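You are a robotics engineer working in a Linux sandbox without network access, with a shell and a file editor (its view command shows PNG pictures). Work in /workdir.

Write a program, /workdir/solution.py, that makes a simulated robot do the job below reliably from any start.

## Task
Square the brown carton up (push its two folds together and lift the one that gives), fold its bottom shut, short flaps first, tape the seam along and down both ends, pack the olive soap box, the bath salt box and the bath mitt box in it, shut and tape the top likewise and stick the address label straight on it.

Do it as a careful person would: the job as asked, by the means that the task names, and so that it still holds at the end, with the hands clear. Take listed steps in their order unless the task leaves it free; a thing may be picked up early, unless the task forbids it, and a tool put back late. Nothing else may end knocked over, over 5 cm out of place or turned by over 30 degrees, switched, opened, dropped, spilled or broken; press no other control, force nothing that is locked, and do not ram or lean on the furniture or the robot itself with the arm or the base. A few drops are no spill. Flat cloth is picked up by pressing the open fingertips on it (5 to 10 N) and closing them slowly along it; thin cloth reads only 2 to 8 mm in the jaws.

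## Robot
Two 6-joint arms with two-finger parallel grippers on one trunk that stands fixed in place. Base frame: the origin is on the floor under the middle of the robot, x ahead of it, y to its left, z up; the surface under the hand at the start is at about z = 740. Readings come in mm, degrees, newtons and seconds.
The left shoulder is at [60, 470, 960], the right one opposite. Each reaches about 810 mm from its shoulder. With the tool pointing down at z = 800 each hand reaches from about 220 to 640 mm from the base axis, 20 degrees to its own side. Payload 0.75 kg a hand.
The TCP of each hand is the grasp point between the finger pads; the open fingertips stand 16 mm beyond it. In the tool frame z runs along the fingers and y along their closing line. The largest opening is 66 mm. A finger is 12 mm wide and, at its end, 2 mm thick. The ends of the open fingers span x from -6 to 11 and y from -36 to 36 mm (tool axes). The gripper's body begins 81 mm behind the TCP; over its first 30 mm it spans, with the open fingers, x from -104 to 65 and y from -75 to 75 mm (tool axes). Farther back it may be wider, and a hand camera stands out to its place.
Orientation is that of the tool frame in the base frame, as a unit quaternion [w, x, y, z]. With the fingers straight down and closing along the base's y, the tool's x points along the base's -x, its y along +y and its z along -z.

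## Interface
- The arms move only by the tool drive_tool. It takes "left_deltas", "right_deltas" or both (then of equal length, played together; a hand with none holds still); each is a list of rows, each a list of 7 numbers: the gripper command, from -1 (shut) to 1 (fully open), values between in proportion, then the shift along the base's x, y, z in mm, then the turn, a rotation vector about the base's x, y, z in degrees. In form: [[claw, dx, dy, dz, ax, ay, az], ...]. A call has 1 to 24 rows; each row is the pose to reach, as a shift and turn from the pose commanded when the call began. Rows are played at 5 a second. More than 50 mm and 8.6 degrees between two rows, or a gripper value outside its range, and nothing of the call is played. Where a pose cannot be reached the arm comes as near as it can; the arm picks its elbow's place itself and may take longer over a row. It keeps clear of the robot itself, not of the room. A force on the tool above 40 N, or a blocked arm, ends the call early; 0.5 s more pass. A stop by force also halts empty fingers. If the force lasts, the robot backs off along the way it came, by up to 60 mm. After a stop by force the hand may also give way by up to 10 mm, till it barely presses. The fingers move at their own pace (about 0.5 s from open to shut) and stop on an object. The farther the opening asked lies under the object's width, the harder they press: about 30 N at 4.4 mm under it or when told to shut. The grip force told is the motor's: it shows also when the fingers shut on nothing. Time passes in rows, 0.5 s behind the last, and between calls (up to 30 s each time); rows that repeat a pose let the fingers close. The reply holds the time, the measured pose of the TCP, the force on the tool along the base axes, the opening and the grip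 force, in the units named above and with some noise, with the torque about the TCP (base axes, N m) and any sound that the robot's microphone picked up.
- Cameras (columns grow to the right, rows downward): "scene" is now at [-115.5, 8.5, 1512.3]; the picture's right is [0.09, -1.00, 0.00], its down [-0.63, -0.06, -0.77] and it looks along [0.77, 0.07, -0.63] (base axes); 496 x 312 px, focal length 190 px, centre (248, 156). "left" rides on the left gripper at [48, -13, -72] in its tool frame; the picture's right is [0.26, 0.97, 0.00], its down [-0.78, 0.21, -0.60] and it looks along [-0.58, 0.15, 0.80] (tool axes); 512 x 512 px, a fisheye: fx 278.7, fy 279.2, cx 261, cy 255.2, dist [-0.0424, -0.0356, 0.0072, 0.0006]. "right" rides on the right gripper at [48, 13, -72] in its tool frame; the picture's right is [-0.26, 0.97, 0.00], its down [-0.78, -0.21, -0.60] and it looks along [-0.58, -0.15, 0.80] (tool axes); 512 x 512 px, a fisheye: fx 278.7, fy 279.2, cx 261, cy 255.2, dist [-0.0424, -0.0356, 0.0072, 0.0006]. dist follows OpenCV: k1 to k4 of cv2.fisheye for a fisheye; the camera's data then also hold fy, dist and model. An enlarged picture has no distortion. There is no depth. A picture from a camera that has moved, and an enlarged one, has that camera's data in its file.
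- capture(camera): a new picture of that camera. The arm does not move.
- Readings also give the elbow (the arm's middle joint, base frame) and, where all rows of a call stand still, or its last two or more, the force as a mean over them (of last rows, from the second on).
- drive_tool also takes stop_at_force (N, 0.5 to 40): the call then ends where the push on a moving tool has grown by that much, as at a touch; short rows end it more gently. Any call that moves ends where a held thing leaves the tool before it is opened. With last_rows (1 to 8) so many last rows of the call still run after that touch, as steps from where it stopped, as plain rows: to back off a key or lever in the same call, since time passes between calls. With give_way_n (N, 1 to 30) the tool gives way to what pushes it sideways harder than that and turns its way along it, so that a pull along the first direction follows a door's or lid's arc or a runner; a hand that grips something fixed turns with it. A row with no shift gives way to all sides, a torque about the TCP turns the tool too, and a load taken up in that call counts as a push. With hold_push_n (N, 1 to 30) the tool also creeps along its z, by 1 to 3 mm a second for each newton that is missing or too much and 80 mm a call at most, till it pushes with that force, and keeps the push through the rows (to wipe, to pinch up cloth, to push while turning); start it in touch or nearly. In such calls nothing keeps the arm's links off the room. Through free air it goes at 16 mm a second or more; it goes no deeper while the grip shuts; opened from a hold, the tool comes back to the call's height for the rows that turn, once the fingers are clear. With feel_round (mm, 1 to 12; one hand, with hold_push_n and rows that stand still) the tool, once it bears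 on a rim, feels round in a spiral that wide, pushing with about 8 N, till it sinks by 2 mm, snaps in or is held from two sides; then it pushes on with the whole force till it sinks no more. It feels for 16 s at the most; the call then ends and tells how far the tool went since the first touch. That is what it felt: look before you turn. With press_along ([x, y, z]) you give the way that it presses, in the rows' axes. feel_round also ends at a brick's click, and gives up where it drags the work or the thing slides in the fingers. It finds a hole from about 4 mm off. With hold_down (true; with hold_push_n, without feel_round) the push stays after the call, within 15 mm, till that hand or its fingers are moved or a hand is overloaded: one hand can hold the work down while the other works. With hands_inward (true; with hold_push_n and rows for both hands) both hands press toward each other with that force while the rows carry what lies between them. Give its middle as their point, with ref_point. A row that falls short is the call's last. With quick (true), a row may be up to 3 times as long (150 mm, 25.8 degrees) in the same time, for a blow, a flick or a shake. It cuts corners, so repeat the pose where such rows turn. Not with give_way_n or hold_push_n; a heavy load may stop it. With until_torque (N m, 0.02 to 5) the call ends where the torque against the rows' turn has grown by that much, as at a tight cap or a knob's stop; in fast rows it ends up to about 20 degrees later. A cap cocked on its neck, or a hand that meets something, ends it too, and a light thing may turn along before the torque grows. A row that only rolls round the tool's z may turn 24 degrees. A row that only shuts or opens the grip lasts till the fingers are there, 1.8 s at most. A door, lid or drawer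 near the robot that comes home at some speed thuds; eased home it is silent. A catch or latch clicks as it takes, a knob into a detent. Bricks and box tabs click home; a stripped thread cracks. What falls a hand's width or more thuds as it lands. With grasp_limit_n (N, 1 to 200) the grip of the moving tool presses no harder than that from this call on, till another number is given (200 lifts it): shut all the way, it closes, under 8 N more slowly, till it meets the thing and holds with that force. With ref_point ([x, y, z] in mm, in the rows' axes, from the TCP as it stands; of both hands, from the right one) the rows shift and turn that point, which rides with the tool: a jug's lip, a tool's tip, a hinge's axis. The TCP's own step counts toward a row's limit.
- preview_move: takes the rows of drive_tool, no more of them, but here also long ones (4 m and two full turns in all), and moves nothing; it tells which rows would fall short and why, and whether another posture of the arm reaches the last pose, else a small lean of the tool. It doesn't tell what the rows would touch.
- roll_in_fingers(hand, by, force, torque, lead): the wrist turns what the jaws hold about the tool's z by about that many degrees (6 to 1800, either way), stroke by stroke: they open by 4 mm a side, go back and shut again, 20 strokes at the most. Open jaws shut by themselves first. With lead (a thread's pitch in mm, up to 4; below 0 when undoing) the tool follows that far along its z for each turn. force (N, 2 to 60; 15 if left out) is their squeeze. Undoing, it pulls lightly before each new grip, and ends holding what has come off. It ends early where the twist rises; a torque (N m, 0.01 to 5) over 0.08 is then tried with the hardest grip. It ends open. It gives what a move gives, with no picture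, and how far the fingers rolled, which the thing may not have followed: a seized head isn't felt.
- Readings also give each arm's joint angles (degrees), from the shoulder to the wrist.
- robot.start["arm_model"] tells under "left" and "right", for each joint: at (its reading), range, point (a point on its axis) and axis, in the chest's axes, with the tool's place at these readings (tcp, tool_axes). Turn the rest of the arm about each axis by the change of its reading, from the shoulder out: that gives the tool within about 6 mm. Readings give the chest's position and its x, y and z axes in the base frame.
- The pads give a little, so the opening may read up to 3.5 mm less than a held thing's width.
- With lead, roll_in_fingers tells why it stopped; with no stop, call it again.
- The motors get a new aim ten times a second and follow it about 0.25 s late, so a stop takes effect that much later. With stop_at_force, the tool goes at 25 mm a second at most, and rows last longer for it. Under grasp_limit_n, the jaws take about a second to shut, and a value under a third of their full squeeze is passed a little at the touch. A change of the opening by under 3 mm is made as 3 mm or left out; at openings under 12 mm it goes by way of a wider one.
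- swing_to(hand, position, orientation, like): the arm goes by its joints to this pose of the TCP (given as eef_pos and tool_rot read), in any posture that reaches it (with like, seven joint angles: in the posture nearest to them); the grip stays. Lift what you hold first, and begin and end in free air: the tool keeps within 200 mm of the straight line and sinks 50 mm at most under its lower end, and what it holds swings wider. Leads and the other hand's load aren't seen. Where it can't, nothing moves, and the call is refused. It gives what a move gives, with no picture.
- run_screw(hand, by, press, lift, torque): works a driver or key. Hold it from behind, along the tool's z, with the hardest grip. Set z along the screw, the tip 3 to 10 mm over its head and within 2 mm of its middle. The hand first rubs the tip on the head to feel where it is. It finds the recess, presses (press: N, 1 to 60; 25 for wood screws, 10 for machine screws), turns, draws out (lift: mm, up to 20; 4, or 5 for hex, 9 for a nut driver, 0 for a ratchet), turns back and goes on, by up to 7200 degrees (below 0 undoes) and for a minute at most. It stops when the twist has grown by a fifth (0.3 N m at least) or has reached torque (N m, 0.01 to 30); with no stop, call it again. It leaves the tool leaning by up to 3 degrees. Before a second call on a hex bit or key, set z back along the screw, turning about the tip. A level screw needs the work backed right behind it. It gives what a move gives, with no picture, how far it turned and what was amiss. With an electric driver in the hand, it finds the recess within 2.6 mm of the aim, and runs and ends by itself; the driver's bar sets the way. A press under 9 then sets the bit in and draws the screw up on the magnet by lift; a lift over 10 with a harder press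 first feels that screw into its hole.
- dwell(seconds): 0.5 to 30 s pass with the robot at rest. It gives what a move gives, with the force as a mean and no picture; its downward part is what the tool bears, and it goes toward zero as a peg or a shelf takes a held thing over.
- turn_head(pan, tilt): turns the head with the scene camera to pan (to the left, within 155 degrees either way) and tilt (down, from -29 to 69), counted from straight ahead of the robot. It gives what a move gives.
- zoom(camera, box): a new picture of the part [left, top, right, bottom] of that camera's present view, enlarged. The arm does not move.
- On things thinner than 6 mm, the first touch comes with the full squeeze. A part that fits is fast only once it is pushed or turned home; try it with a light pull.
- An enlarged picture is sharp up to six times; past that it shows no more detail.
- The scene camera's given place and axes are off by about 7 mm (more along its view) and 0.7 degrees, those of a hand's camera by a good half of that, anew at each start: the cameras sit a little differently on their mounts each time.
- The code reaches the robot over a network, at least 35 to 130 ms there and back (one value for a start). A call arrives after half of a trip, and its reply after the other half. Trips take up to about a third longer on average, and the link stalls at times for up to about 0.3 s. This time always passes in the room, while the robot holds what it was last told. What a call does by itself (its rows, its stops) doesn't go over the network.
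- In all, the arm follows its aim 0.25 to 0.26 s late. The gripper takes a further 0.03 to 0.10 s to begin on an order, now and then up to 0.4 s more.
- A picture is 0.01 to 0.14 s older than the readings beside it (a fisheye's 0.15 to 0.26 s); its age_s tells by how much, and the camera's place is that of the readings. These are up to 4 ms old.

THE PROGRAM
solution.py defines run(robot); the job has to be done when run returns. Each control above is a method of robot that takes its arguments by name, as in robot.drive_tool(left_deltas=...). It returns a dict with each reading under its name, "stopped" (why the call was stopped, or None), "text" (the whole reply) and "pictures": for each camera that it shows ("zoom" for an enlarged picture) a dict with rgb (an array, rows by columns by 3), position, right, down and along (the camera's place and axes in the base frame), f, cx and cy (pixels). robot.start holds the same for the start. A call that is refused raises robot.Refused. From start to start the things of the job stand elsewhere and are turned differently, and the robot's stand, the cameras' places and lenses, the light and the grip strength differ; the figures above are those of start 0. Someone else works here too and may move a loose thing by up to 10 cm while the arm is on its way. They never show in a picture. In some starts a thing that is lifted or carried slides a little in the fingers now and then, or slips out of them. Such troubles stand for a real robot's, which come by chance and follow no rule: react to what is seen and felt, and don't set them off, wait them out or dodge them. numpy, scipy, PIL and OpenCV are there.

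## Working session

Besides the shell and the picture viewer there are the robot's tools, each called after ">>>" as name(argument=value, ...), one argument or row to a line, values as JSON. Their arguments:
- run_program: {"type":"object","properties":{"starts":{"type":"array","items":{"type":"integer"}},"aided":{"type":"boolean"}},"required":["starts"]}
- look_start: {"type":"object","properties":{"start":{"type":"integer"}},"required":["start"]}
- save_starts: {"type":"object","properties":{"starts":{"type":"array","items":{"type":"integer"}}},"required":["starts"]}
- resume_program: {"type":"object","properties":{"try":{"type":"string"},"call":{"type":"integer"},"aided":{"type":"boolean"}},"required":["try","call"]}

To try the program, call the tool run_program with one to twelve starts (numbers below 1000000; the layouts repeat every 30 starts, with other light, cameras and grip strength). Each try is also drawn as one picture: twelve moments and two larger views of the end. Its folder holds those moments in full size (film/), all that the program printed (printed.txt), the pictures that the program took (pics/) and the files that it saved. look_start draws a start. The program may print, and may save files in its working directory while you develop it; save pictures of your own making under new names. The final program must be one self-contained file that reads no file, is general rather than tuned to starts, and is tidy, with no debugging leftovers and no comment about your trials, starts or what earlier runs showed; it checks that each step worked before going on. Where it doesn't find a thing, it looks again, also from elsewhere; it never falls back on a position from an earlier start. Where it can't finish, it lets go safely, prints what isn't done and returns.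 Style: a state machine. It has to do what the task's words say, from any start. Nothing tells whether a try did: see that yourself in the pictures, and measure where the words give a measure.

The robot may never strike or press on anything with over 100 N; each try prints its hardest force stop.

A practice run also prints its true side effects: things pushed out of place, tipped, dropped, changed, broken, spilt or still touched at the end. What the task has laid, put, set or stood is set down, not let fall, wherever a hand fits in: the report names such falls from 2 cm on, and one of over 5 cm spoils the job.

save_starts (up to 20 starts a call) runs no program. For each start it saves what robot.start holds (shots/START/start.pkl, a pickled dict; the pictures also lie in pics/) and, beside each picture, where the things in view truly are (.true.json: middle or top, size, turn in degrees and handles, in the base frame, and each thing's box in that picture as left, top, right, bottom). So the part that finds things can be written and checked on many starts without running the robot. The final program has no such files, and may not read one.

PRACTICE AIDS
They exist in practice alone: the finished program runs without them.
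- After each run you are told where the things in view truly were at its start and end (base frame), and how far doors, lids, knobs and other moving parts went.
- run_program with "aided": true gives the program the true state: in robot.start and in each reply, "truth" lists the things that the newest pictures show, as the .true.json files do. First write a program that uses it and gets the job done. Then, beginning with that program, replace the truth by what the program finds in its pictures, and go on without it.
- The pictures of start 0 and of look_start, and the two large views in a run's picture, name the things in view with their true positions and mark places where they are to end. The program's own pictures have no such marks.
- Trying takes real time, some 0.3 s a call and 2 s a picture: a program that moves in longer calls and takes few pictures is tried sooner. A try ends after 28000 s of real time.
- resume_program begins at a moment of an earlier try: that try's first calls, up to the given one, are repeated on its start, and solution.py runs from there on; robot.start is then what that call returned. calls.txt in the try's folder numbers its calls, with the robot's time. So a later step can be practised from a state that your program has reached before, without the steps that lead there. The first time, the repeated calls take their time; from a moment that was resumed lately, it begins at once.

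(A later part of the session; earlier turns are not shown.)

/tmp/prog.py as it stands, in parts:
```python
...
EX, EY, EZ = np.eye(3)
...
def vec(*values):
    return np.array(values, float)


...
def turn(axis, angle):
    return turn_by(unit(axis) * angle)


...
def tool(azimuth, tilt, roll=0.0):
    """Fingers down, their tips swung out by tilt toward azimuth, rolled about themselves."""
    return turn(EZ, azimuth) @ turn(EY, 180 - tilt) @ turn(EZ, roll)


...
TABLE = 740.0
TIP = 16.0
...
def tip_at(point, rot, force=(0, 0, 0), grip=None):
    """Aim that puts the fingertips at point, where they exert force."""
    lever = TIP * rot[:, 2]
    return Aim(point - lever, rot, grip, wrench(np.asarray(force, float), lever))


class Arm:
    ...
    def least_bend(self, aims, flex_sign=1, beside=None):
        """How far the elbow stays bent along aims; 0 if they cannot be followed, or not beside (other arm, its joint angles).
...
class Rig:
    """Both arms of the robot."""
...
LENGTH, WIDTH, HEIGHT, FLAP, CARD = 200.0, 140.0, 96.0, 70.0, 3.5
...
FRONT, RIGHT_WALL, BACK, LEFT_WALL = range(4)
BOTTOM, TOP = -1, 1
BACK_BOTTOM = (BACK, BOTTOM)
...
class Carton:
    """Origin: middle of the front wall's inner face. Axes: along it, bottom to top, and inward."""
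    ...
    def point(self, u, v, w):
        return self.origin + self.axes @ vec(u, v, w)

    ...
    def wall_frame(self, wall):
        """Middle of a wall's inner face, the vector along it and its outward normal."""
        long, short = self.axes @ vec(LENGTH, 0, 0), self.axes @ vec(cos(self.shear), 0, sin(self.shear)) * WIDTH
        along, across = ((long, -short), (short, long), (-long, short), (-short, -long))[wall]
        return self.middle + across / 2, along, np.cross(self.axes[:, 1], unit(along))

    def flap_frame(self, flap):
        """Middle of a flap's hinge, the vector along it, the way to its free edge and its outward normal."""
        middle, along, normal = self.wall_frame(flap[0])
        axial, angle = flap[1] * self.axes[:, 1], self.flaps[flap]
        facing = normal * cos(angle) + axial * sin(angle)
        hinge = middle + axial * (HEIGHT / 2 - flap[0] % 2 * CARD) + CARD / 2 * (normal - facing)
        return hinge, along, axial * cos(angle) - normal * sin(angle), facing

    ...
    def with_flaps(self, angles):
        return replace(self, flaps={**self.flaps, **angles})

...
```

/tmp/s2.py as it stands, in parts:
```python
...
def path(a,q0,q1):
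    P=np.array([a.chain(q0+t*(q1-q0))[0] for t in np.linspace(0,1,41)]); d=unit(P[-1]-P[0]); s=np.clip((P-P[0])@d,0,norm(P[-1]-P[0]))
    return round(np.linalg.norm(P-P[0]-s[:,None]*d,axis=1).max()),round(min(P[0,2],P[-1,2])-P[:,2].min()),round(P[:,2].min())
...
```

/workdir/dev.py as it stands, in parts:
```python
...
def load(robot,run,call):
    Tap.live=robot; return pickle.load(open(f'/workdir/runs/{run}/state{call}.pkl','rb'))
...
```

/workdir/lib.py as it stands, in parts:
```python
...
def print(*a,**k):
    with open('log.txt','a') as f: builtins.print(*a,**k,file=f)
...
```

```bash
cd /workdir && sed -n 880,1135p src/c_job.py
```

```text
        start, high = carton.middle - SQUEEZE_OFFSET * EZ, TABLE + 170

        def route(inward, spot, swing, roll):
            def pose(share, height, clear=0.0, force=SQUEEZE, dip=8):
                toward = turn(EZ, share * swing) @ inward
                rot = rolled(tool_along(cos(dip) * toward - sin(dip) * EZ, np.cross(EZ, toward)), (share - 0.5) * roll * (inward @ across))
                centre = np.append((start + share * (spot - start))[:2], height)
                return tip_at(centre - toward * (WIDTH / 2 + CARD + clear), rot, force * toward, SHUT)

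            up, down, low, steep = start[2], TABLE + HEIGHT / 2 + SQUEEZE_OFFSET + 8, 13, 26
            return [pose(0, up + 90, 28, 0, steep), pose(0, up, 18, 0, steep), pose(0, up, 0, 0, low), pose(0, up, dip=low),
                    pose(0, up + 20, dip=low), *(pose(share, high) for share in np.linspace(0, 1, 16)),
                    pose(1, down + 14, dip=low), pose(1, down, dip=low), pose(1, down, 0, 0, low),
                    pose(1, down + 5, 20, 0, steep), pose(1, down + 110, 28, 0, steep)]

        def plans():
            for least_room in (18, 10, 2):
                for (spot, direction), roll in itertools.product(self.lane.turning_places(), (180, -180)):
                    swing = wrap(direction - bearing(run), 180)
                    routes = {self.left: route(-across, spot, swing, roll), self.right: route(across, spot, swing, roll)}
                    if min(self.lane.room(aims[-4:-1]) for aims in routes.values()) > least_room:
                        signs = {arm: next((sign for sign in (1, -1) if arm.least_bend(aims, sign) > LEAST_BEND), 0)
                                 for arm, aims in routes.items()}
                        if all(signs.values()):
                            yield spot, swing, routes, signs
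            raise Trouble("the carton cannot be turned over where it stands")

        spot, swing, routes, signs = next(plans())
        print("  turn to", spot, swing + bearing(run), [round(self.lane.room(aims[1:4])) for aims in routes.values()], [round(self.lane.room(aims[-4:-1])) for aims in routes.values()])
        for arm, aims in routes.items():
            rig.swing(arm, aims[0], signs[arm])
        self.confirm_carton()

        def part(first, last, **options):
            rig.move({arm: aims[first:last] for arm, aims in routes.items()}, **options)

        part(1, 2, step=16)
        rig.settle(*rig.arms, tolerance=2)
        part(2, 4, step=5, pause=1)
        self.held = "carton", rig.arms
        for first, last, step, swivel in ((4, 6, 10, 3), (6, 13, 14, 6), (13, -4, 14, 6)):
            part(first, last, step=step, swivel=swivel)
            note(self, "turning")
            print("  span", norm(self.left.tip - self.right.tip))
            if norm(self.left.tip - self.right.tip) < WIDTH - 12:
                self.held = None
                raise Trouble("the carton is not between the hands")
        part(-4, -2, step=4, pause=1)
        self.held = None
        part(-2, None, step=14)
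        self.end = TOP
        self.stand_back(carton.standing(spot, bearing(run) + swing, bottom_up=False))
        return "place_carton"

    def over_slot(self, z, aside, pitch, bank):
        """Aim with the next box above its place in the carton, or aside from that toward the near flap."""
        _, run, across = self.seam
        point = self.carton.middle - self.boxes_left[0].slot * run - aside * across
        return tip_at(np.append(point[:2], z), pitched(-across, pitch, bank, -run), BOX_WEIGHT * EZ)

    def over_rim(self):
        """Aims with the next box beside the carton and above it, at a height that clears the flaps."""
        top, _, across = self.seam
        z = top[2] + FLAP + self.boxes_left[0].size[2] + 5
        high, = choose(self.left, ([self.over_slot(z, 16 - pitch / 2, pitch, bank)] for pitch, bank in CARRY_TILTS))
        return replace(high, pos=high.pos + 150 * across), high

    def take_box(self):
        """Take the next box by its top, so that the hand need not go down between the flaps."""
        rig, left = self.rig, self.left
        box = self.eye.box(self.boxes_left[0])
        length, thickness, _ = box.kind.size
        outward = unit((box.top - left.shoulder) * (1, 1, 0))
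        along = heading(box.yaw) * np.sign(heading(box.yaw) @ outward)
        spot = box.top - GRIP_DEPTH * EZ + (length - 55) / 3 * along
        above, grasp = choose(left, ([tip_at(spot + 45 * EZ, rot, grip=OPEN), tip_at(spot, rot)]
                                     for pitch, bank in PICK_TILTS for rot in [pitched(along, pitch, bank, outward)]))
        beside, _ = self.over_rim()
        self.arrive(left, above, 60)
        if norm(self.eye.box(box.kind).top - box.top) > 9:
            raise Trouble(f"the {box.kind.name} is not where it was")
        rig.go(left, grasp, step=10)
        rig.settle(left, tolerance=2)
        rig.grip(left, SHUT, grasp_limit_n=BOX_SQUEEZE)
        if not thickness - 5 < left.width < thickness + 4:
            rig.grip(left, OPEN)
            raise Trouble(f"the {box.kind.name} is not between the fingers")
        free, lifted = (tip_at(spot + offset, grasp.rot, BOX_WEIGHT * EZ) for offset in (20 * EZ, 85 * EZ - 25 * outward))
        midway = (lifted.pos + beside.pos) / 2 + 25 * EZ
        midway = Aim(midway, tool(bearing(midway - left.shoulder), 20))
        self.held, self.way_back = ("box", [left]), [free, grasp]
        rig.go(left, free, step=8)
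        rig.go(left, lifted, step=22)
        self.way_back = [midway, lifted, free, grasp]
        rig.go(left, midway, beside, step=22)
        return "set_box_in"

    def set_box_in(self):
        rig, left, kind = self.rig, self.left, self.boxes_left[0]
        length, thickness, height = kind.size
        self.carton = self.eye.glimpse(self.carton)
        self.confirm_carton()
        beside, high = self.over_rim()
        aside = 18 + 2 * self.attempt + (100 - length) / 6
        low, = choose(left, ([self.over_slot(self.seam[0][2] + 5, aside, pitch, bank)] for pitch, bank in kind.tilts), easy=50)
        floor = TABLE + 2 * CARD + height - GRIP_DEPTH
        rig.go(left, high, step=22)
        rig.settle(left, tolerance=3)
        self.way_back = [beside, *self.way_back[-4:]]
        rig.go(left, low, step=10, swivel=3)
        rig.settle(left, tolerance=2)
        while left.aim.pos[2] + TIP > floor - 5 and left.lag[2] > -6:
            rig.shift(left, -7 * EZ, step=3.5)
        note_box(self, kind)
        print("  set down", left.tip[2] - floor, left.width)
        if left.tip[2] > floor + 28 or left.width < thickness - 8:
            raise Trouble(f"the {kind.name} has not come to stand in the carton")
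        rig.relax(left)
        rig.grip(left, jaws(thickness + 12), grasp_limit_n=200)
        self.held = None
        rig.go(left, *(replace(aim, load=NO_LOAD) for aim in (low, high, beside)), step=16, swivel=4)
        note_box(self, kind)
        self.tick(f"pack the {kind.name}")
        self.stand_back(self.carton)
        return "place_carton"

    # ------------------------------------------------------------ labelling

    def label_place(self):
        """Where the label belongs: on the near flap, along the seam."""
        top, run, across = self.seam
        return Label(top - (WIDTH / 4 + 1) * across + np.clip(top[0] - 380, -28, 28) * run, -run)

    def label_pin(self, joints):
        """Aims of the left hand above the label's far end and on it, when the right arm has these joint angles."""
        _, run, across = self.seam
        place = self.label_place()
        spot = place.middle + 22 * place.along + 8 * across
        return choose(self.left, ([tip_at(spot + 40 * EZ, rot, grip=jaws(24)), tip_at(spot + 2 * EZ, rot, -6 * EZ)]
                                  for lean in (45, 35, 52, 58, 64) for sideways in (0, -7, -13, 7, -19)
                                  for rot in [tool_leaning(-across, lean, sideways, closing=run)]), beside=(self.right, joints))

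    def take_label(self):
        """Pinch the end that stands out from the feeder and draw the label off."""
        rig, right = self.rig, self.right
        label, place = self.eye.label(), self.label_place()

        def taking(grasp):
            pinch, back = label.pinched(grasp), -label.along
            steep = label.pinched((min(grasp[0] + 22, 65), *grasp[1:])).rot
            return [Aim(pinch.pos + 28 * back + 6 * EZ, pinch.rot, jaws(22), NO_LOAD), Aim(pinch.pos), Aim(pinch.pos + 30 * back + 10 * EZ),
                    Aim(pinch.pos + 72 * back + 45 * EZ), Aim(pinch.pos + 65 * back + 110 * EZ, steep), Aim(pinch.pos + 30 * back + 165 * EZ)]

        def laying(grasp):
            laid = place.pinched(grasp)
            return [replace(laid, pos=laid.pos + 90 * EZ), laid, Aim(laid.pos - 25 * place.along + 8 * EZ)]

        def easiest(route, aside, roll, sign):
            options = [(pitch, aside, roll) for pitch in LABEL_PITCHES]
            return max(((min(right.least_bend(route(grasp), sign), EASY_BEND), grasp, sign) for grasp in options), key=lambda o: o[0])

        def worth(plan):
            """Turning the wrist over on the way with the label counts against a plan."""
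            (bend, _, sign), (bend_laid, _, sign_laid) = plan
            return min(bend, bend_laid) - 12 * (sign != sign_laid)

        def works(plan):
            (bend, _, _), (bend_laid, grasp, sign) = plan
            laid = place.pinched(grasp)
            with suppress(Trouble):
                return min(bend, bend_laid) > LEAST_BEND and self.label_pin(right.solve(laid.pos, laid.rot, flex_sign=sign))

        plans = [plan for aside in LABEL_ASIDES for roll in (90, -90)
                 for plan in itertools.product(*([easiest(route, aside, roll, sign) for sign in (1, -1)] for route in (taking, laying)))]
        plan = next(filter(works, sorted(plans, key=worth, reverse=True)), None)
        if plan is None:
            raise Trouble("the label is out of reach")
        (_, grasp, sign), (_, self.label_grasp, self.label_sign) = plan
        print("  plan", plan)
        before, pinch, *off = taking(grasp)
        rig.swing(right, replace(before, pos=before.pos + 70 * EZ), sign)
        rig.go(right, before)
        rig.settle(right, tolerance=1.5)
        if norm(self.eye.label(least_share=0.4).middle - label.middle) > 8:
            raise Trouble("the label is not where it was")
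        rig.go(right, pinch, step=8)
        rig.settle(right, tolerance=1.5)
        rig.grip(right, SHUT)
        note_label(self)
        rig.go(right, *off[:2], step=6)
        rig.go(right, *off[2:], step=16)
        note_label(self)
        if self.eye.still_shows(label):
            raise Trouble("the label has not come with the fingers")
        self.review = "lay_label"
        return "lay_label"

    def lay_label(self):
        rig, right = self.rig, self.right
        self.carton = self.eye.carton(self.carton)
        place = self.label_place()
        laid = place.pinched(self.label_grasp)
        rig.swing(right, replace(laid, pos=laid.pos + 90 * EZ), self.label_sign)
        rig.settle(right, tolerance=1.5)
        self.confirm_carton()
        self.held, self.review = ("label", [right]), "smooth_label"
        rig.go(right, Aim(laid.pos + 45 * EZ + 8 * place.along), step=8)
        rig.go(right, Aim(laid.pos + 25 * EZ + 3 * place.along), Aim(laid.pos + 6 * EZ), step=4)
        note_label(self)
        return "press_label"

    def press_label(self):
        """The left hand pins the far end while the right one lets go."""
        rig, left, right = self.rig, self.left, self.right
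        place, (above, on) = self.label_place(), self.label_pin(right.planned)
        self.arrive(left, above, 50)
        rig.go(left, on, step=6, pause=1)
        note_label(self)
        rig.grip(right, jaws(10))
        self.held = None
        rig.shift(right, -25 * place.along + 3 * EZ, step=3)
        note_label(self)
        rig.shift(right, 70 * EZ)
        rig.go(left, replace(above, load=NO_LOAD))
        self.stand_back(self.carton)
        return "smooth_label"

    def smooth_label(self):
        """Dab the label down where it has come to lie."""
        rig, right = self.rig, self.right
        place = self.eye.stuck_label(self.label_place())
        spots = [place.middle + along * place.along for along in (-36, -12, 12, 36)]
        closing = np.cross(EZ, place.along)
        dabs = choose(right, ([tip_at(spot + height * EZ, rot, -force * EZ, jaws(30)) for spot in spots for height, force in ((14, 0), (1, 7), (14, 0))]
                              for tilt, roll in ((0, 0), (0, 180), (6, 0)) for rot in [rolled(tool_leaning(closing, tilt), roll)]))
        self.arrive(right, dabs[0], 60)
        rig.go(right, *dabs, step=7)
        self.withdraw(right, 50, 30)
        self.stand_back(self.carton)
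        note_label(self)
        return "check_label"

    def check_label(self):
        place = self.label_place()
        askew = wrap(bearing(self.eye.stuck_label(place).along) - bearing(place.along), 180)
        print("  askew", askew)
        if abs(askew) < 8:
            self.tick("stick the label on")
        return "give_up" if self.doubtful + self.to_do else None


def run(robot):
    job = Job(robot)
    while job.state:
        job.step()
```

```bash
cd /workdir && cat src/a_base.py
```

```text
"""Squares a flat carton, tapes its bottom, packs three boxes, tapes its top and labels it.

Millimetres, degrees and newtons throughout, in the robot's base frame.
"""
import itertools
import math
import re
from collections import Counter
from contextlib import suppress
from dataclasses import dataclass, field, replace
from functools import cached_property

import cv2
import numpy as np
from scipy.optimize import least_squares
from scipy.spatial.transform import Rotation

# ---------------------------------------------------------------- geometry

EX, EY, EZ = np.eye(3)
LEFT, RIGHT = "left", "right"


class Trouble(Exception):
    """A step cannot be done as things stand."""


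def vec(*values):
    return np.array(values, float)


def norm(v):
    return float(np.linalg.norm(v))


def unit(v):
    return np.asarray(v, float) / norm(v)


def sin(angle):
    return math.sin(math.radians(angle))


def cos(angle):
    return math.cos(math.radians(angle))


def heading(angle):
    return vec(cos(angle), sin(angle), 0)


def bearing(v):
    return math.degrees(math.atan2(v[1], v[0]))


def wrap(angle, period=360.0):
    return (angle + period / 2) % period - period / 2


def turn_by(rotvec):
    return Rotation.from_rotvec(rotvec, degrees=True).as_matrix()


def turn(axis, angle):
    return turn_by(unit(axis) * angle)


def turn_between(start, end):
    return Rotation.from_matrix(end @ start.T).as_rotvec(degrees=True)


def tool(azimuth, tilt, roll=0.0):
    """Fingers down, their tips swung out by tilt toward azimuth, rolled about themselves."""
    return turn(EZ, azimuth) @ turn(EY, 180 - tilt) @ turn(EZ, roll)


def tool_along(fingers, closing):
    z = unit(fingers)
    y = unit(closing - z * (z @ closing))
    return np.column_stack([np.cross(y, z), y, z])


def tool_leaning(direction, lean, sideways=0.0, closing=None):
    """Fingers down, their tips swung by lean along direction and by sideways to the left of it."""
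    left = np.cross(EZ, direction)
    fingers = (sin(lean) * direction - cos(lean) * EZ) * cos(sideways) + sin(sideways) * left
    return tool_along(fingers, direction * cos(lean) + EZ * sin(lean) if closing is None else closing)


def rolled(rot, angle):
    return rot @ turn(EZ, angle)


def wrench(force, lever=(0, 0, 0)):
    return np.concatenate([force, np.cross(lever, force)])


# ---------------------------------------------------------------- arms

TABLE = 740.0
TIP = 16.0
OPENING = 66.0
SHUT, OPEN = -1.0, 1.0
UPPER_ARM, FOREARM, ELBOW_OFFSET = 305.9, 300.0, 11.31
PAD_MIDDLE = vec(3.3, 0, 0)
HAND = vec(0, 0, 199.7) + PAD_MIDDLE
JOINT_LOW, JOINT_HIGH = vec(-175, -102, 14, -172, -103, -172), vec(175, 69, 176, 172, 124, 172)
JOINT_STIFFNESS = vec(55, 265, 227, 25, 110, 10) * math.radians(1) * 1000
JOINT_STEP = vec(7, 7, 10, 14, 10, 16)
EASY_BEND, LEAST_BEND = 54.0, 36.0
MAX_ROWS = 24
NO_LOAD = np.zeros(6)
TRUNK_EDGE_X, TRUNK_EDGE_Z = 167.0, 825.0
HAND_BALLS = np.array([(0, 40, -72, 55), (0, -40, -72, 55), (-91, 0, -108, 39), (0, 0, -152, 58), (0, 0, -195, 44)])
HAND_CORNERS = np.array([(x, side * y, z) for x, y in ((-104, 22), (-28, 66), (28, 66), (65, 26)) for side in (-1, 1) for z in (-81, -100, -120)])


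def hand_balls(aim):
    return aim.pos + (HAND_BALLS[:, :3] - PAD_MIDDLE) @ aim.rot.T


def trunk_gap(aim):
    beyond = np.maximum(hand_balls(aim)[:, [0, 2]] - (TRUNK_EDGE_X, TRUNK_EDGE_Z), 0)
    return np.min(np.hypot(*beyond.T) - HAND_BALLS[:, 3])


def hand_gap(one, other):
    distances = np.linalg.norm(hand_balls(one)[:, None] - hand_balls(other), axis=2)
    return np.min(distances - HAND_BALLS[:, 3:] - HAND_BALLS[:, 3])


def jaws(width):
    return float(np.clip(2 * width / OPENING - 1, SHUT, OPEN))


@dataclass
class Aim:
    """A waypoint: TCP pose, grip and the wrench that the hand exerts. None keeps the last value."""
    pos: np.ndarray = None
    rot: np.ndarray = None
    grip: float = None
    load: np.ndarray = None

    def after(self, last):
        pairs = zip(vars(self).values(), vars(last).values())
        return Aim(*(old if new is None else new for new, old in pairs))

    def toward(self, other, share):
        return Aim(self.pos + share * (other.pos - self.pos),
                   turn_by(share * turn_between(self.rot, other.rot)) @ self.rot,
                   other.grip, self.load + share * (other.load - self.load))


def filled_in(aims, last):
    """The aims, with more between those that lie far apart."""
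    for i, aim in enumerate(aims):
        aim = aim.after(last)
        count = math.ceil(max(norm(aim.pos - last.pos) / 50, norm(turn_between(last.rot, aim.rot)) / 15)) if i else 1
        yield from (last.toward(aim, j / count) for j in range(1, count))
        yield (last := aim)


def tip_at(point, rot, force=(0, 0, 0), grip=None):
    """Aim that puts the fingertips at point, where they exert force."""
    lever = TIP * rot[:, 2]
    return Aim(point - lever, rot, grip, wrench(np.asarray(force, float), lever))


class Arm:
    """Kinematics of one arm, and the commands that make up for its sag, friction and softness.

    Poses and joint angles are the true ones, which lie by offset off those that the robot reads.
    """

    def __init__(self, side):
        self.side = side
        self.sign = 1 if side == RIGHT else -1
        self.shoulder = vec(60, -470 * self.sign, 960)
        self.pos = self.rot = self.joints = self.width = self.reading = None
        self.aim = self.planned = self.commanded = self.sent = None
        self.offset, self.drag, self.trim = np.zeros((3, 6))
        self.trunk_due = 6.0

    def read(self, reply):
        w, x, y, z = reply[self.side + "_tool_rot"]
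        self.reading = (np.array(reply[self.side + "_eef_pos"], float), Rotation.from_quat([x, y, z, w]).as_matrix(),
                        np.delete(np.array(reply[self.side + "_joint angles"], float), 2))
        self.width = reply[self.side + "_width"]
        self.pos, self.rot, self.joints = self.true_state(self.reading, self.offset)

    def true_state(self, reading, offset):
        pos, rot, q = reading
        (read_pos, read_rot), (true_pos, true_rot) = self.chain(q)[:2], self.chain(q + offset)[:2]
        return pos + rot @ PAD_MIDDLE + true_pos - read_pos, true_rot @ read_rot.T @ rot, q + offset

    def as_read(self, q):
        return Aim(*self.chain(q - self.offset)[:2])

    def as_sent(self, q):
        read = self.as_read(q)
        return read.pos - read.rot @ PAD_MIDDLE, read.rot

    def nearest_press(self, rot, force):
        """Least x at which the trunk lets the fingertips come down on the table and press there."""
        return next((x for x in range(340, 380, 3)
                     if self.least_bend([tip_at(vec(x - 24, -20, TABLE + 22), rot), tip_at(vec(x, -20, TABLE), rot, -force * EZ)])), 380)

    def adopt_reading(self, grip):
        self.aim = Aim(self.pos, self.rot, grip, NO_LOAD)
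        self.planned = self.commanded = self.joints
        self.sent = self.reading[:2]

    def set_offset(self, offset):
        change, self.offset = offset - self.offset, offset
        self.planned, self.commanded = self.planned + change, self.commanded + change
        self.aim = Aim(*self.chain(self.planned)[:2]).after(self.aim)
        self.pos, self.rot, self.joints = self.true_state(self.reading, offset)

    @property
    def tip(self):
        return self.pos + TIP * self.rot[:, 2]

    @property
    def lag(self):
        return self.aim.pos - self.pos

    def chain(self, q):
        """TCP position and rotation, and each joint's axis and a point on it."""
        base = turn(EZ, self.sign * q[0])
        out, across = base[:, 0], base[:, 1]
        rise, pitch = 90 - ELBOW_OFFSET - q[1], 90 - q[1] - q[2]
        elbow = self.shoulder + UPPER_ARM * (out * cos(rise) + EZ * sin(rise))
        forearm = base @ turn(EY, -pitch) @ turn(EX, self.sign * q[3])
        wrist = elbow + FOREARM * forearm[:, 0]
        rot = forearm @ turn(EY, q[4] + 90) @ turn(EZ, self.sign * q[5])
        axes = np.array([self.sign * EZ, across, across, self.sign * forearm[:, 0], forearm[:, 1],
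                         self.sign * rot[:, 2]])
        points = np.array([self.shoulder, self.shoulder, elbow, wrist, wrist, wrist])
        return wrist + rot @ HAND, rot, axes, points

    def solve(self, pos, rot, near=None, flex_sign=1):
        """Joint angles for a pose, or None; the wrist is bent as it is in near, or else by flex_sign."""
        reach = pos - rot @ HAND - self.shoulder
        span = norm(reach)
        if not 60 < span < UPPER_ARM + FOREARM - 1:
            return None
        lift = math.acos((UPPER_ARM ** 2 + span ** 2 - FOREARM ** 2) / (2 * UPPER_ARM * span))
        bend = math.acos((UPPER_ARM ** 2 + FOREARM ** 2 - span ** 2) / (2 * UPPER_ARM * FOREARM))
        rise = math.degrees(math.asin(reach[2] / span) + lift)
        pitch = rise - 180 + math.degrees(bend)
        local = (turn(EZ, bearing(reach)) @ turn(EY, -pitch)).T @ rot
        options = []
        for side in (flex_sign, -flex_sign):
            flex = side * math.degrees(math.acos(np.clip(local[0, 2], -1, 1)))
            twist = math.degrees(math.atan2(side * local[1, 2], -side * local[2, 2]))
            roll = bearing(((turn(EX, twist) @ turn(EY, flex + 90)).T @ local)[:, 0])
            options.append(vec(self.sign * bearing(reach), 90 - ELBOW_OFFSET - rise,
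                               rise + ELBOW_OFFSET - pitch, self.sign * twist, flex, self.sign * roll))
        q = options[0] if near is None else min(options, key=lambda o: abs(wrap(o[3] - near[3])))
        return q if np.all((JOINT_LOW < q - self.offset) & (q - self.offset < JOINT_HIGH)) else None

    def least_bend(self, aims, flex_sign=1, beside=None):
        """How far the elbow stays bent along aims; 0 if they cannot be followed, or not beside (other arm, its joint angles).

        The robot keeps its hands off itself by its readings, so there has to be room by these as well as in truth.
        """
        others = [(Aim(*beside[0].chain(beside[1])[:2]), beside[0].as_read(beside[1]))] if beside else []
        near, least = None, 180.0
        for aim in filled_in(aims, self.aim):
            q = self.solve(aim.pos, aim.rot, near, flex_sign)
            if q is None or (near is not None and (np.abs(q - near).max() > 60 or q[4] * near[4] < 0)):
                return 0.0
            read, angles = self.as_read(q), q - self.offset
            if min(abs(q[4]), abs(angles[4])) < 7 or max(abs(angles[[3, 5]])) > 167:
                return 0.0
            if min(trunk_gap(aim) + 4, trunk_gap(self.as_read(q + self.yielding(q, aim.load)))) < self.trunk_due or any(
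                    min(hand_gap(aim, other) + 8, hand_gap(read, other_read)) < 4 for other, other_read in others):
                return 0.0
            near, least = q, min(least, q[2])
        return least

    def joint_line(self, q):
        """Aims along the joints' straight way to q; None if that straightens the wrist, dips or nears the trunk."""
        line = [Aim(*self.chain(joints)[:2]) for joints in np.linspace(self.joints, q, math.ceil(np.abs(q - self.joints).max() / 8) + 2)]
        lowest = min(line[0].pos[2], line[-1].pos[2]) - 25
        if q[4] * self.joints[4] > 0 and all(aim.pos[2] > lowest and trunk_gap(aim) > 15 for aim in line[1:-1]):
            return line[1:]

    def halfway(self, aim, q):
        """A high pose on the way to aim, with the wrist turned half the way to q, and its joint angles; or None."""
        middle = (self.joints + q) / 2
        pos, rot = self.chain(middle)[:2]
        height = max(self.pos[2], aim.pos[2], pos[2]) + 30
        for spot in ((self.pos + aim.pos) / 2 + 30 * EX, pos):
            via = replace(aim, pos=np.append(spot[:2], height), rot=rot)
            if (joints := self.solve(via.pos, rot, middle)) is not None:
                return via, joints

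    def yielding(self, q, load):
        """How far the joints give under a load."""
        pos, _, axes, points = self.chain(q)
        return (np.cross(axes, pos - points) @ load[:3] + axes @ load[3:]) / JOINT_STIFFNESS

    def sag_and_friction(self, q):
        _, rot, axes, _ = self.chain(q)
        z, x = axes @ np.cross(EZ, rot[:, 2]), axes @ np.cross(EZ, rot[:, 0])
        upper, fore = sin(q[1] + ELBOW_OFFSET), sin(q[1] + q[2])
        sag = vec(0, 0.948 * upper + 0.78 * fore + 0.132 * z[2] - 0.168, 0.228 * fore + 0.138 * z[2] + 0.168,
                  0.468 * z[3] - 0.048 * x[3] - 0.03, 0.14 * z[4] - 0.077 * x[4] - 0.017, -0.17 * x[5] - 0.02)
        friction = vec(0.13, 0.216 + 0.519 * abs(sag[1]), 0.42, 0.15 + 0.19 * abs(sag[3]), 0.23, 0.14)
        return sag, 0.9 * friction

    def advance(self, aim, q=None):
        """Take aim as the next one, and return the joint angles to command for it."""
        q = self.solve(aim.pos, aim.rot, self.planned) if q is None else q
        if q is None:
            raise Trouble(f"the {self.side} arm cannot reach {np.round(aim.pos)}")
        loaded = q + self.yielding(q, aim.load)
        travel = loaded - self.planned - self.yielding(self.planned, self.aim.load)
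        self.drag = np.clip(self.drag + travel / 0.08, -1, 1)
        self.aim, self.planned = aim, q
        sag, friction = self.sag_and_friction(q)
        return loaded - sag + friction * self.drag + self.trim

    def is_one_row(self, start, end):
        start, end = self.as_read(start), self.as_read(end)
        return norm(end.pos - start.pos) < 45 and norm(turn_between(start.rot, end.rot)) < 7.8

    def deltas(self, rows):
        """Rows of joint angles and grip, in the form that drive_tool takes."""
        (pos, rot), poses = self.sent, [self.as_sent(row[:6]) for row in rows]
        return [[float(row[6]), *(p - pos).tolist(), *turn_between(rot, r).tolist()] for row, (p, r) in zip(rows, poses)]

    def correct(self):
        """Learn from where the joints have come to rest."""
        q = self.solve(self.pos, self.rot, self.planned)
        error = self.planned - (self.joints if q is None else q)
        for j in np.flatnonzero(np.abs(error) > 0.05):
            if error[j] * self.drag[j] > 0 and abs(self.drag[j]) > 0.5:
                self.trim[j] += np.clip(error[j], -1.5, 1.5)
            else:
                self.drag[j] = 0.8 * np.sign(error[j])


def sample(track, time):
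    index = min(max(math.ceil(time - 1e-9), 1), len(track) - 1)
    share = np.clip(index - time, 0, 1)
    return np.append(track[index, :6] + share * (track[index - 1, :6] - track[index, :6]), track[index, 6])


def eased(tracks, start, end, care):
    """Times along the arms' tracks for one call. A straight elbow that starts abruptly reads as a blow."""
    times = [start, start]
    while times[-1] < end and len(times) < MAX_ROWS + 2:
        rate = 1 / care
        for arm, track in tracks.items():
            before, here, ahead = (sample(track, t)[:6] for t in (times[-2], times[-1], times[-1] + 1))
            step = np.abs(ahead - here) + 1e-9
            speed = max((here[2] - before[2]) * np.sign(ahead[2] - here[2]), 0)
            top_speed = np.interp(here[2], (45, 60, 75, 100), (1.2, 2.4, 4.5, 10)) / care
            rate = min(rate, min(speed + top_speed / 2, top_speed) / step[2], np.min(JOINT_STEP / step))
        while not all(arm.is_one_row(*(sample(track, t)[:6] for t in (times[-1], times[-1] + rate))) for arm, track in tracks.items()):
            rate *= 0.7
        times.append(min(times[-1] + rate, end))
    return times[2:]


class Rig:
    """Both arms of the robot."""

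    def __init__(self, robot):
        self.robot = robot
        self.left, self.right = Arm(LEFT), Arm(RIGHT)
        self.rips = 0
        self.read(robot.start)
        for arm in self.arms:
            arm.adopt_reading(jaws(arm.width))

    @property
    def arms(self):
        return self.left, self.right

    def read(self, reply):
        for arm in self.arms:
            arm.read(reply)
        self.rips += len(re.findall(r"\brip\b", reply["text"]))
        return reply

    def wait(self, seconds):
        parts = math.ceil(seconds / 30)
        for _ in range(parts):
            self.read(self.robot.dwell(seconds=seconds / parts))

    def swing(self, arm, aim, flex_sign=1):
        """Through free air, by the joints."""
        aim = replace(aim.after(arm.aim), grip=arm.aim.grip)
        q = arm.solve(aim.pos, aim.rot, flex_sign=flex_sign)
        if q is None:
            raise Trouble(f"the {arm.side} arm cannot reach {np.round(aim.pos)}")
        self.swing_joints(arm, aim, q)

    def swing_joints(self, arm, aim, q, splits=2):
        """A swing for which the robot finds no way is driven row by row if it stays high, or else made in two halves."""
        arm.trim = np.zeros(6)
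        arm.commanded = arm.advance(aim, q)
        arm.sent = pos, rot = arm.as_sent(arm.commanded)
        x, y, z, w = Rotation.from_matrix(rot).as_quat().tolist()
        try:
            stopped = self.read(self.robot.swing_to(hand=arm.side, position=pos.tolist(), orientation=[w, x, y, z],
                                                    like=np.insert(q - arm.offset, 2, 0).tolist()))["stopped"]
        except self.robot.Refused as refusal:
            stopped = str(refusal)
            arm.adopt_reading(aim.grip)
            print("  refused", arm.joints, q)
            if line := arm.joint_line(q):
                return self.go(arm, *line, aim, swivel=7)
            if splits and (halfway := arm.halfway(aim, q)):
                self.swing_joints(arm, *halfway, splits - 1)
                return self.swing_joints(arm, aim, q, splits - 1)
        if stopped:
            self.give_up(stopped)

    def move(self, routes, step=28.0, swivel=6.0, pause=0, **options):
        """Drive the arms along their waypoints together, in rows of at most step and swivel."""
        routes = {arm: route if isinstance(route, list) else [route] for arm, route in routes.items()}
        rows = {arm: [] for arm in routes}
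        for i in range(max(map(len, routes.values()))):
            legs = {arm: (arm.aim, route[min(i, len(route) - 1)].after(arm.aim)) for arm, route in routes.items()}
            count = max(max(norm(b.pos - a.pos) / step, norm(turn_between(a.rot, b.rot)) / swivel,
                            norm(b.load[:3] - a.load[:3]) / 4, 1) for a, b in legs.values())
            count = math.ceil(count - 1e-6)
            for arm, (a, b) in legs.items():
                for j in range(count):
                    rows[arm].append(np.append(arm.advance(a.toward(b, (j + 1) / count)), b.grip))
        self.play({arm: poses + poses[-1:] * pause for arm, poses in rows.items()}, options)

    def play(self, rows, options, care=1):
        """Send rows of joint angles and grip. After a stop by force, go on more gently, twice at most."""
        tracks = {arm: np.array([np.append(arm.commanded, track[0][6]), *track]) for arm, track in rows.items()}
        end, now = len(next(iter(rows.values()))), 0.0
        while now < end:
            times = eased(tracks, now, end, care)
            deltas = {arm.side + "_deltas": arm.deltas([sample(track, t) for t in times]) for arm, track in tracks.items()}
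            reply = self.read(self.robot.drive_tool(**deltas, **options))
            forced = re.search(r"row (\d+).*the force on the tool passed", reply["stopped"] or "")
            if forced and care < 4:
                return self.play(self.remainder(tracks, max(int(times[int(forced[1]) - 1]) - 2, 0)), options, 2 * care)
            for arm in tracks:
                arm.trunk_due += 3 * bool(re.search(arm.side + " hand out of reach.*body", reply["text"]))
            askew = re.search(r"row (\d+): [^;]*; short by [0-2]\.\d mm and [0-5]\.\d degrees", reply["text"])
            if reply["stopped"] or ("out of reach" in reply["text"] and not askew):
                self.give_up(reply["stopped"] or "out of reach")
            now = times[int(askew[1]) - 1 if askew else -1]
            for arm, track in tracks.items():
                arm.commanded = sample(track, now)[:6]
                arm.sent = arm.as_sent(arm.commanded)

    def remainder(self, tracks, first):
        """Rows that lead both arms from where they were stopped back onto their tracks."""
        count, rows = len(next(iter(tracks.values()))) - first, {}
        for arm in self.arms:
            rest = tracks[arm][first:] if arm in tracks else np.tile(np.append(arm.commanded, arm.aim.grip), (count, 1))
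            rows[arm] = [*np.linspace(np.append(arm.joints, rest[0, 6]), rest[0], 4)[1:-1], *rest]
            arm.commanded, arm.sent = arm.joints, arm.reading[:2]
        return rows

    def give_up(self, reason):
        for arm in self.arms:
            arm.adopt_reading(arm.aim.grip)
        raise Trouble(f"a move was stopped ({reason})")

    def go(self, arm, *route, **options):
        self.move({arm: list(route)}, **options)

    def shift(self, arm, offset, **options):
        self.go(arm, Aim(arm.aim.pos + offset), **options)

    def grip(self, arm, grip, **options):
        self.go(arm, Aim(grip=grip), pause=4, **options)

    def settle(self, *arms, tolerance=1.0):
        for rounds in range(4):
            astray = [arm for arm in arms if norm(arm.lag) > tolerance]
            if not astray:
                return
            for arm in astray:
                if norm(arm.lag) < 14:
                    arm.correct()
                elif rounds:
                    self.give_up("something is in the way")
            self.move({arm: Aim() for arm in astray})

    def lower(self, arms, most, step=3.0):
        """Sink till the hands, or what they hold, are borne; tells whether it came to that."""
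        for _ in range(math.ceil(most / step)):
            before = [arm.pos[2] for arm in arms]
            self.move({arm: Aim(arm.aim.pos - step * EZ) for arm in arms}, pause=1)
            if any(z - arm.pos[2] < 0.35 * step and arm.lag[2] < -3.5 for z, arm in zip(before, arms)):
                return True
        return False

    def press(self, arm, force):
        """Push with the fingertips from where they are."""
        self.go(arm, tip_at(arm.pos + TIP * arm.aim.rot[:, 2], arm.aim.rot, force))

    def relax(self, *arms):
        self.move({arm: Aim(load=NO_LOAD) for arm in arms})
```

```bash
cd /workdir && python3 - <<'E'
import json
T=json.load(open('shots/5/all.json'))
for k,t in T.items():
    if 'flap' in k or 'wall' in k: continue
    print(k,{a:b for a,b in t.items() if a in('centre','size','yaw','foot_top_z')})
E
ls shots/5 shots/5/pics; ls runs/091_start5; tail -30 runs/091_start5/log.txt; cat runs/091_start5/printed.txt | tail; grep -n "def lane" -A32 src/c_eye.py
```

```text
shots/5:
all.json
pics
start.pkl

shots/5/pics:
000_left.json
000_left.png
000_left.true.json
000_right.json
000_right.png
000_right.true.json
000_scene.json
000_scene.png
000_scene.true.json
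pics
470:    def lane(self, pin):
471-        """The table's front edge, the foot of the leaflet that stands behind the work, and what lies on either side."""
472-        picture = self.overview()
473-        xs, ys = np.arange(204, 800, 2), np.arange(-450, 450, 6)
474-        table = picture.values(picture.colours["table"] * (picture.light > -0.35), grid(xs, ys)) > 0.5
475-        self.front = np.percentile(xs[cv2.erode(np.uint8(table), np.ones((1, 5)), anchor=(0, 0)).argmax(axis=1)], 30)
476-        white = np.uint8(picture.values(picture.colours["white"], grid(xs, ys)) > 0.5) * (np.abs(ys - 70) < 200)[:, None]
477-        board = cv2.morphologyEx(white, cv2.MORPH_OPEN, np.ones((5, 5))).any(axis=0) & (xs > 500)
478-        return Lane(self.front, xs[board][0] if board.any() else xs[-1], pin, self.gun(), [self.box(kind) for kind in BOXES])Traceback (most recent call last):
  File "<stdin>", line 3, in <module>
AttributeError: 'list' object has no attribute 'items'
tail: cannot open 'runs/091_start5/log.txt' for reading: No such file or directory
cat: runs/091_start5/printed.txt: No such file or directory
```

```bash
cd /workdir && python3 - <<'E'
import json
T=json.load(open('shots/5/all.json'))
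for t in T:
    k=t['name']
    if 'flap' in k or 'wall' in k: continue
    print(k,{a:b for a,b in t.items() if a in('centre','size','yaw','foot_top_z')})
E
ls runs/091_start5/pics
```

```text
brown carton {'centre': [410.0, 78.0, 742.0], 'size': [200.0, 96.0, 4.0], 'yaw': -97.0, 'foot_top_z': [740.0, 743.0]}
olive soap box {'centre': [419.0, 434.0, 776.0], 'size': [85.0, 36.0, 56.0], 'yaw': 142.0, 'foot_top_z': [748.0, 804.0]}
brown carton inside {'size': [188.0, 128.0], 'yaw': -97.0}
bath salt box {'centre': [339.0, 397.0, 781.0], 'size': [70.0, 42.0, 66.0], 'yaw': 142.0, 'foot_top_z': [748.0, 814.0]}
bath mitt box {'centre': [319.0, 314.0, 779.0], 'size': [100.0, 30.0, 62.0], 'yaw': 142.0, 'foot_top_z': [748.0, 810.0]}
address label {'centre': [405.0, -412.0, 815.0], 'size': [60.0, 90.0, 0.0], 'yaw': -83.0, 'foot_top_z': [814.0, 816.0]}
red tape gun {'centre': [424.0, -241.0, 769.0], 'size': [307.0, 125.0, 58.0], 'yaw': 3.0, 'foot_top_z': [740.0, 798.0]}
carton leaflet {'centre': [638.0, 124.0, 873.0], 'size': [420.0, 193.0, 265.0], 'yaw': -90.0, 'foot_top_z': [740.0, 1005.0]}
000_left.json
000_left.png
000_right.json
000_right.png
000_scene.json
000_scene.png
```

>>> look_start(
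  start=5,
)

```text
time_s: 0.0
left_eef_pos: [408.5, 416.0, 1089.0]
left_tool_rot: [-0.007, 0.0, 1.0, 0.001]
left_force: [-0.7, -0.3, 0.0]
left_torque: [0.02, 0.04, 0.0]
left_width: 65.9
left_finger_force: 0.1
left_joint angles: [8.8, -0.5, 0.0, 85.1, 0.0, 96.2, 8.8]
left_elbow: [115.9, 460.9, 1261.1]
right_eef_pos: [350.6, -33.5, 958.3]
right_tool_rot: [-0.005, -0.004, 1.0, -0.006]
right_force: [-0.9, 0.0, 0.0]
right_torque: [-0.01, -0.01, 0.03]
right_width: 65.9
right_finger_force: 0.0
right_joint angles: [56.3, 36.8, 0.0, 54.4, 0.1, 89.7, 55.9]
right_elbow: [185.9, -280.9, 1165.1]
chest position: [0.0, 0.1, 959.8]
chest axes: [[1.0, 0.0, 0.0], [0.0, 1.0, 0.0], [0.0, 0.0, 1.0]]
head pan, tilt: [4.1, 47.0]
pictures: runs/092_start5/pics/000_scene.png, runs/092_start5/pics/000_right.png, runs/092_start5/pics/000_left.png
```

View /workdir/runs/092_start5/pics/000_scene.png

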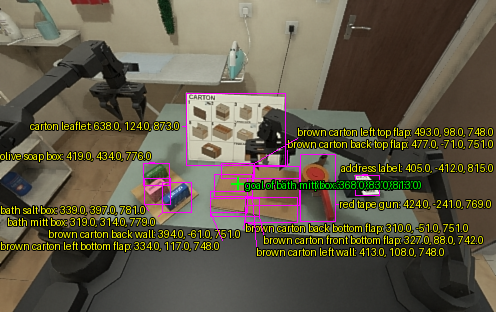

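```bash
cd /workdir && cat tools/quick.py | head -40; cat > /tmp/pin5.py <<'E'
import sys,os,pickle; sys.path.insert(0,'/workdir')
import tempfile; os.chdir(tempfile.mkdtemp())
from dev import *
from scipy.spatial.distance import cdist
st=pickle.load(open('/workdir/shots/5/start.pkl','rb'))
class F:
    start=st
rig=Rig(F()); left=rig.left
L=np.linspace
def grid(x,y,z): return np.array([(a,b,c) for a in x for b in y for c in z],float)
def hand_local(h,sg):
    P=[grid((-6-t*20,6+t*24),(-h-2-t*32,-h,h,h+2+t*32),(-97*t,)) for t in L(0,1,14)]
    P+=[grid(L(-28,28,5),L(-66,66,13),(-97,-116,-135)),grid(L(-104,-55,3),(-22,0,22),(-97,-145)),grid((38,65),(0,26*sg),(-80,-105)),grid((-35,0,35),(-35,0,35),(-160,-190,-216))]
    return np.vstack(P)+(0,0,TIP)
H=hand_local(0,-1)
def cp(c,skip):
    P=[]
    for w in range(4):
        m,a,n=c.wall_frame(w); P+=[m+a*i+c.axes[:,1]*k+n*CARD for i in L(-.5,.5,25) for k in L(-48,48,4)]
        if w==FRONT: continue
        h,a,o,n=c.flap_frame((w,BOTTOM)); P+=[h+a*i+o*k+n*CARD for i in L(-.5,.5,25) for k in (20,35,50,60,70)]
    return np.array(P)
for y0 in (100,150,200):
  for ox in (420,430):
    c=Carton(vec(ox,y0,TABLE+CARD),turn(EZ,-90)).with_flaps({BACK_BOTTOM:-41})
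    u,v,_=c.axes.T
    S=np.vstack([cp(replace(c,shear=s),0) for s in L(8,98,31)])
    res=[]
    for su in (55,62,75):
      for sv in (10,18,26,34):
        spot=c.point(su,-118+sv,1.4)
        for roll in (90,-90):
            for aside in (0,-22,-32,-42,-52,-60,-70):
                for tilt in (47,44,41,38):
                    rot=tool(aside,tilt,roll)
                    for F_ in (18,):
                        b=left.least_bend([tip_at(spot-(sv+6)*v*0+22*EZ,rot),tip_at(spot,rot,-F_*EZ)])
                        if b>40:
                            a=tip_at(spot,rot); P=a.pos+H@rot.T; P=P[P[:,2]>755]
                            res.append((round(cdist(P,S).min()),su,sv,roll,aside,tilt,round(b)))
    res.sort(reverse=True); print(y0,ox,res[:6])
E
python3 /tmp/pin5.py
```

```text
"""quick.py: a Job with the lane of a layout, for planning tests"""
import sys,os,pickle,json; sys.path.insert(0,'/workdir')
from dev import *
import builtins; print=builtins.print
class Rb:
    def __init__(s,st): s.start=st
def job_of(n,seed=None):
    st=pickle.load(open(f'/workdir/shots/{n}/start.pkl','rb')); T=things(n); j=Job(Rb(st))
    if seed is not None:
        r=np.random.default_rng(n+1000*seed)
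        for a in j.rig.arms: a.offset=r.normal(size=6)*OFFSET_SPREAD
    g=T['red tape gun']; j.lane=Lane(EDGE[n],{5:545,11:595}.get(n,EDGE[n]+425),j.left.nearest_press(tool(0,44,90),18),Gun(vec(*g['centre']),turn(EZ,g['yaw'])),
      [Box(k,vec(*T[k.name]['centre'][:2],T[k.name]['foot_top_z'][1]),T[k.name]['yaw']) for k in BOXES]); return j
def stand(j,end):
    j.end=end; j.carton=Carton(vec(0,0,0),np.eye(3),90).standing(*(j.lane.taping_place() if end==BOTTOM else j.lane.packing_place()),end==BOTTOM)
L=np.linspace
def g3(x,y,z): return np.array([(a,b,c) for a in x for b in y for c in z],float)
def hand_pts(sg,h=0):
    P=[g3((-6-t*20,6+t*24),(-h-2-t*32,h+2+t*32),(-97*t,)) for t in L(0,1,12)]
    P+=[g3(L(-28,28,5),L(-66,66,13),(-97,-116,-135)),g3(L(-104,-55,6),(-22,0,22),(-97,-120,-145)),g3((38,65),(0,26*sg),(-80,-105)),g3((-35,0,35),(-35,0,35),(-160,-190,-216))]
    return np.vstack(P)+(0,0,TIP)
def plate_gap(c,fl,P):
    h,al,o,n=c.flap_frame(fl); Q=np.abs((P-h-35*o-CARD/2*n)@np.array([unit(al),o,n]).T)-(norm(al)/2,35,CARD/2); return np.min(np.linalg.norm(np.maximum(Q,0),axis=1)+np.minimum(Q.max(1),0))
def wall_gap(c,w,P):
    m,al,n=c.wall_frame(w); Q=np.abs((P-m-CARD/2*n)@np.array([unit(al),c.axes[:,1],n]).T)-(norm(al)/2,48-w%2*CARD,CARD/2); return np.min(np.linalg.norm(np.maximum(Q,0),axis=1)+np.minimum(Q.max(1),0))
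100 420 [(3, 55, 18, -90, -22, 38, 109), (3, 55, 10, -90, -32, 38, 113), (3, 55, 10, -90, -52, 38, 117), (2, 75, 34, 90, 0, 38, 89), (2, 75, 34, 90, -32, 38, 105), (2, 75, 34, -90, 0, 38, 91)]
100 430 [(5, 55, 18, 90, 0, 38, 95), (5, 55, 18, -90, 0, 38, 97), (4, 75, 18, 90, -22, 38, 102), (4, 75, 18, -90, -22, 38, 103), (4, 75, 10, -90, -22, 38, 104), (3, 75, 18, -90, -22, 41, 104)]
150 420 [(4, 75, 18, -90, -22, 38, 116), (3, 62, 26, -90, -22, 41, 119), (3, 55, 18, -90, -22, 38, 120), (3, 55, 10, -90, -32, 38, 124), (2, 75, 34, 90, 0, 38, 102), (2, 75, 34, 90, -32, 38, 117)]
150 430 [(6, 62, 10, 90, -22, 38, 117), (5, 75, 10, 90, -22, 38, 114), (5, 55, 18, 90, 0, 38, 107), (5, 55, 18, -90, 0, 38, 109), (4, 75, 18, 90, -22, 38, 114), (4, 75, 18, -90, -22, 38, 115)]
200 420 [(4, 75, 18, -90, -22, 38, 126), (3, 62, 26, -90, -22, 41, 129), (3, 55, 18, -90, -22, 38, 130), (3, 55, 10, -90, -32, 38, 134), (2, 75, 34, 90, 0, 38, 114), (2, 75, 34, 90, -32, 38, 127)]
200 430 [(6, 62, 10, 90, -22, 38, 128), (5, 75, 18, 90, -22, 41, 125), (5, 75, 10, 90, -22, 38, 125), (5, 55, 18, 90, 0, 38, 119), (5, 55, 18, -90, 0, 38, 120), (4, 75, 18, 90, -22, 38, 124)]
```

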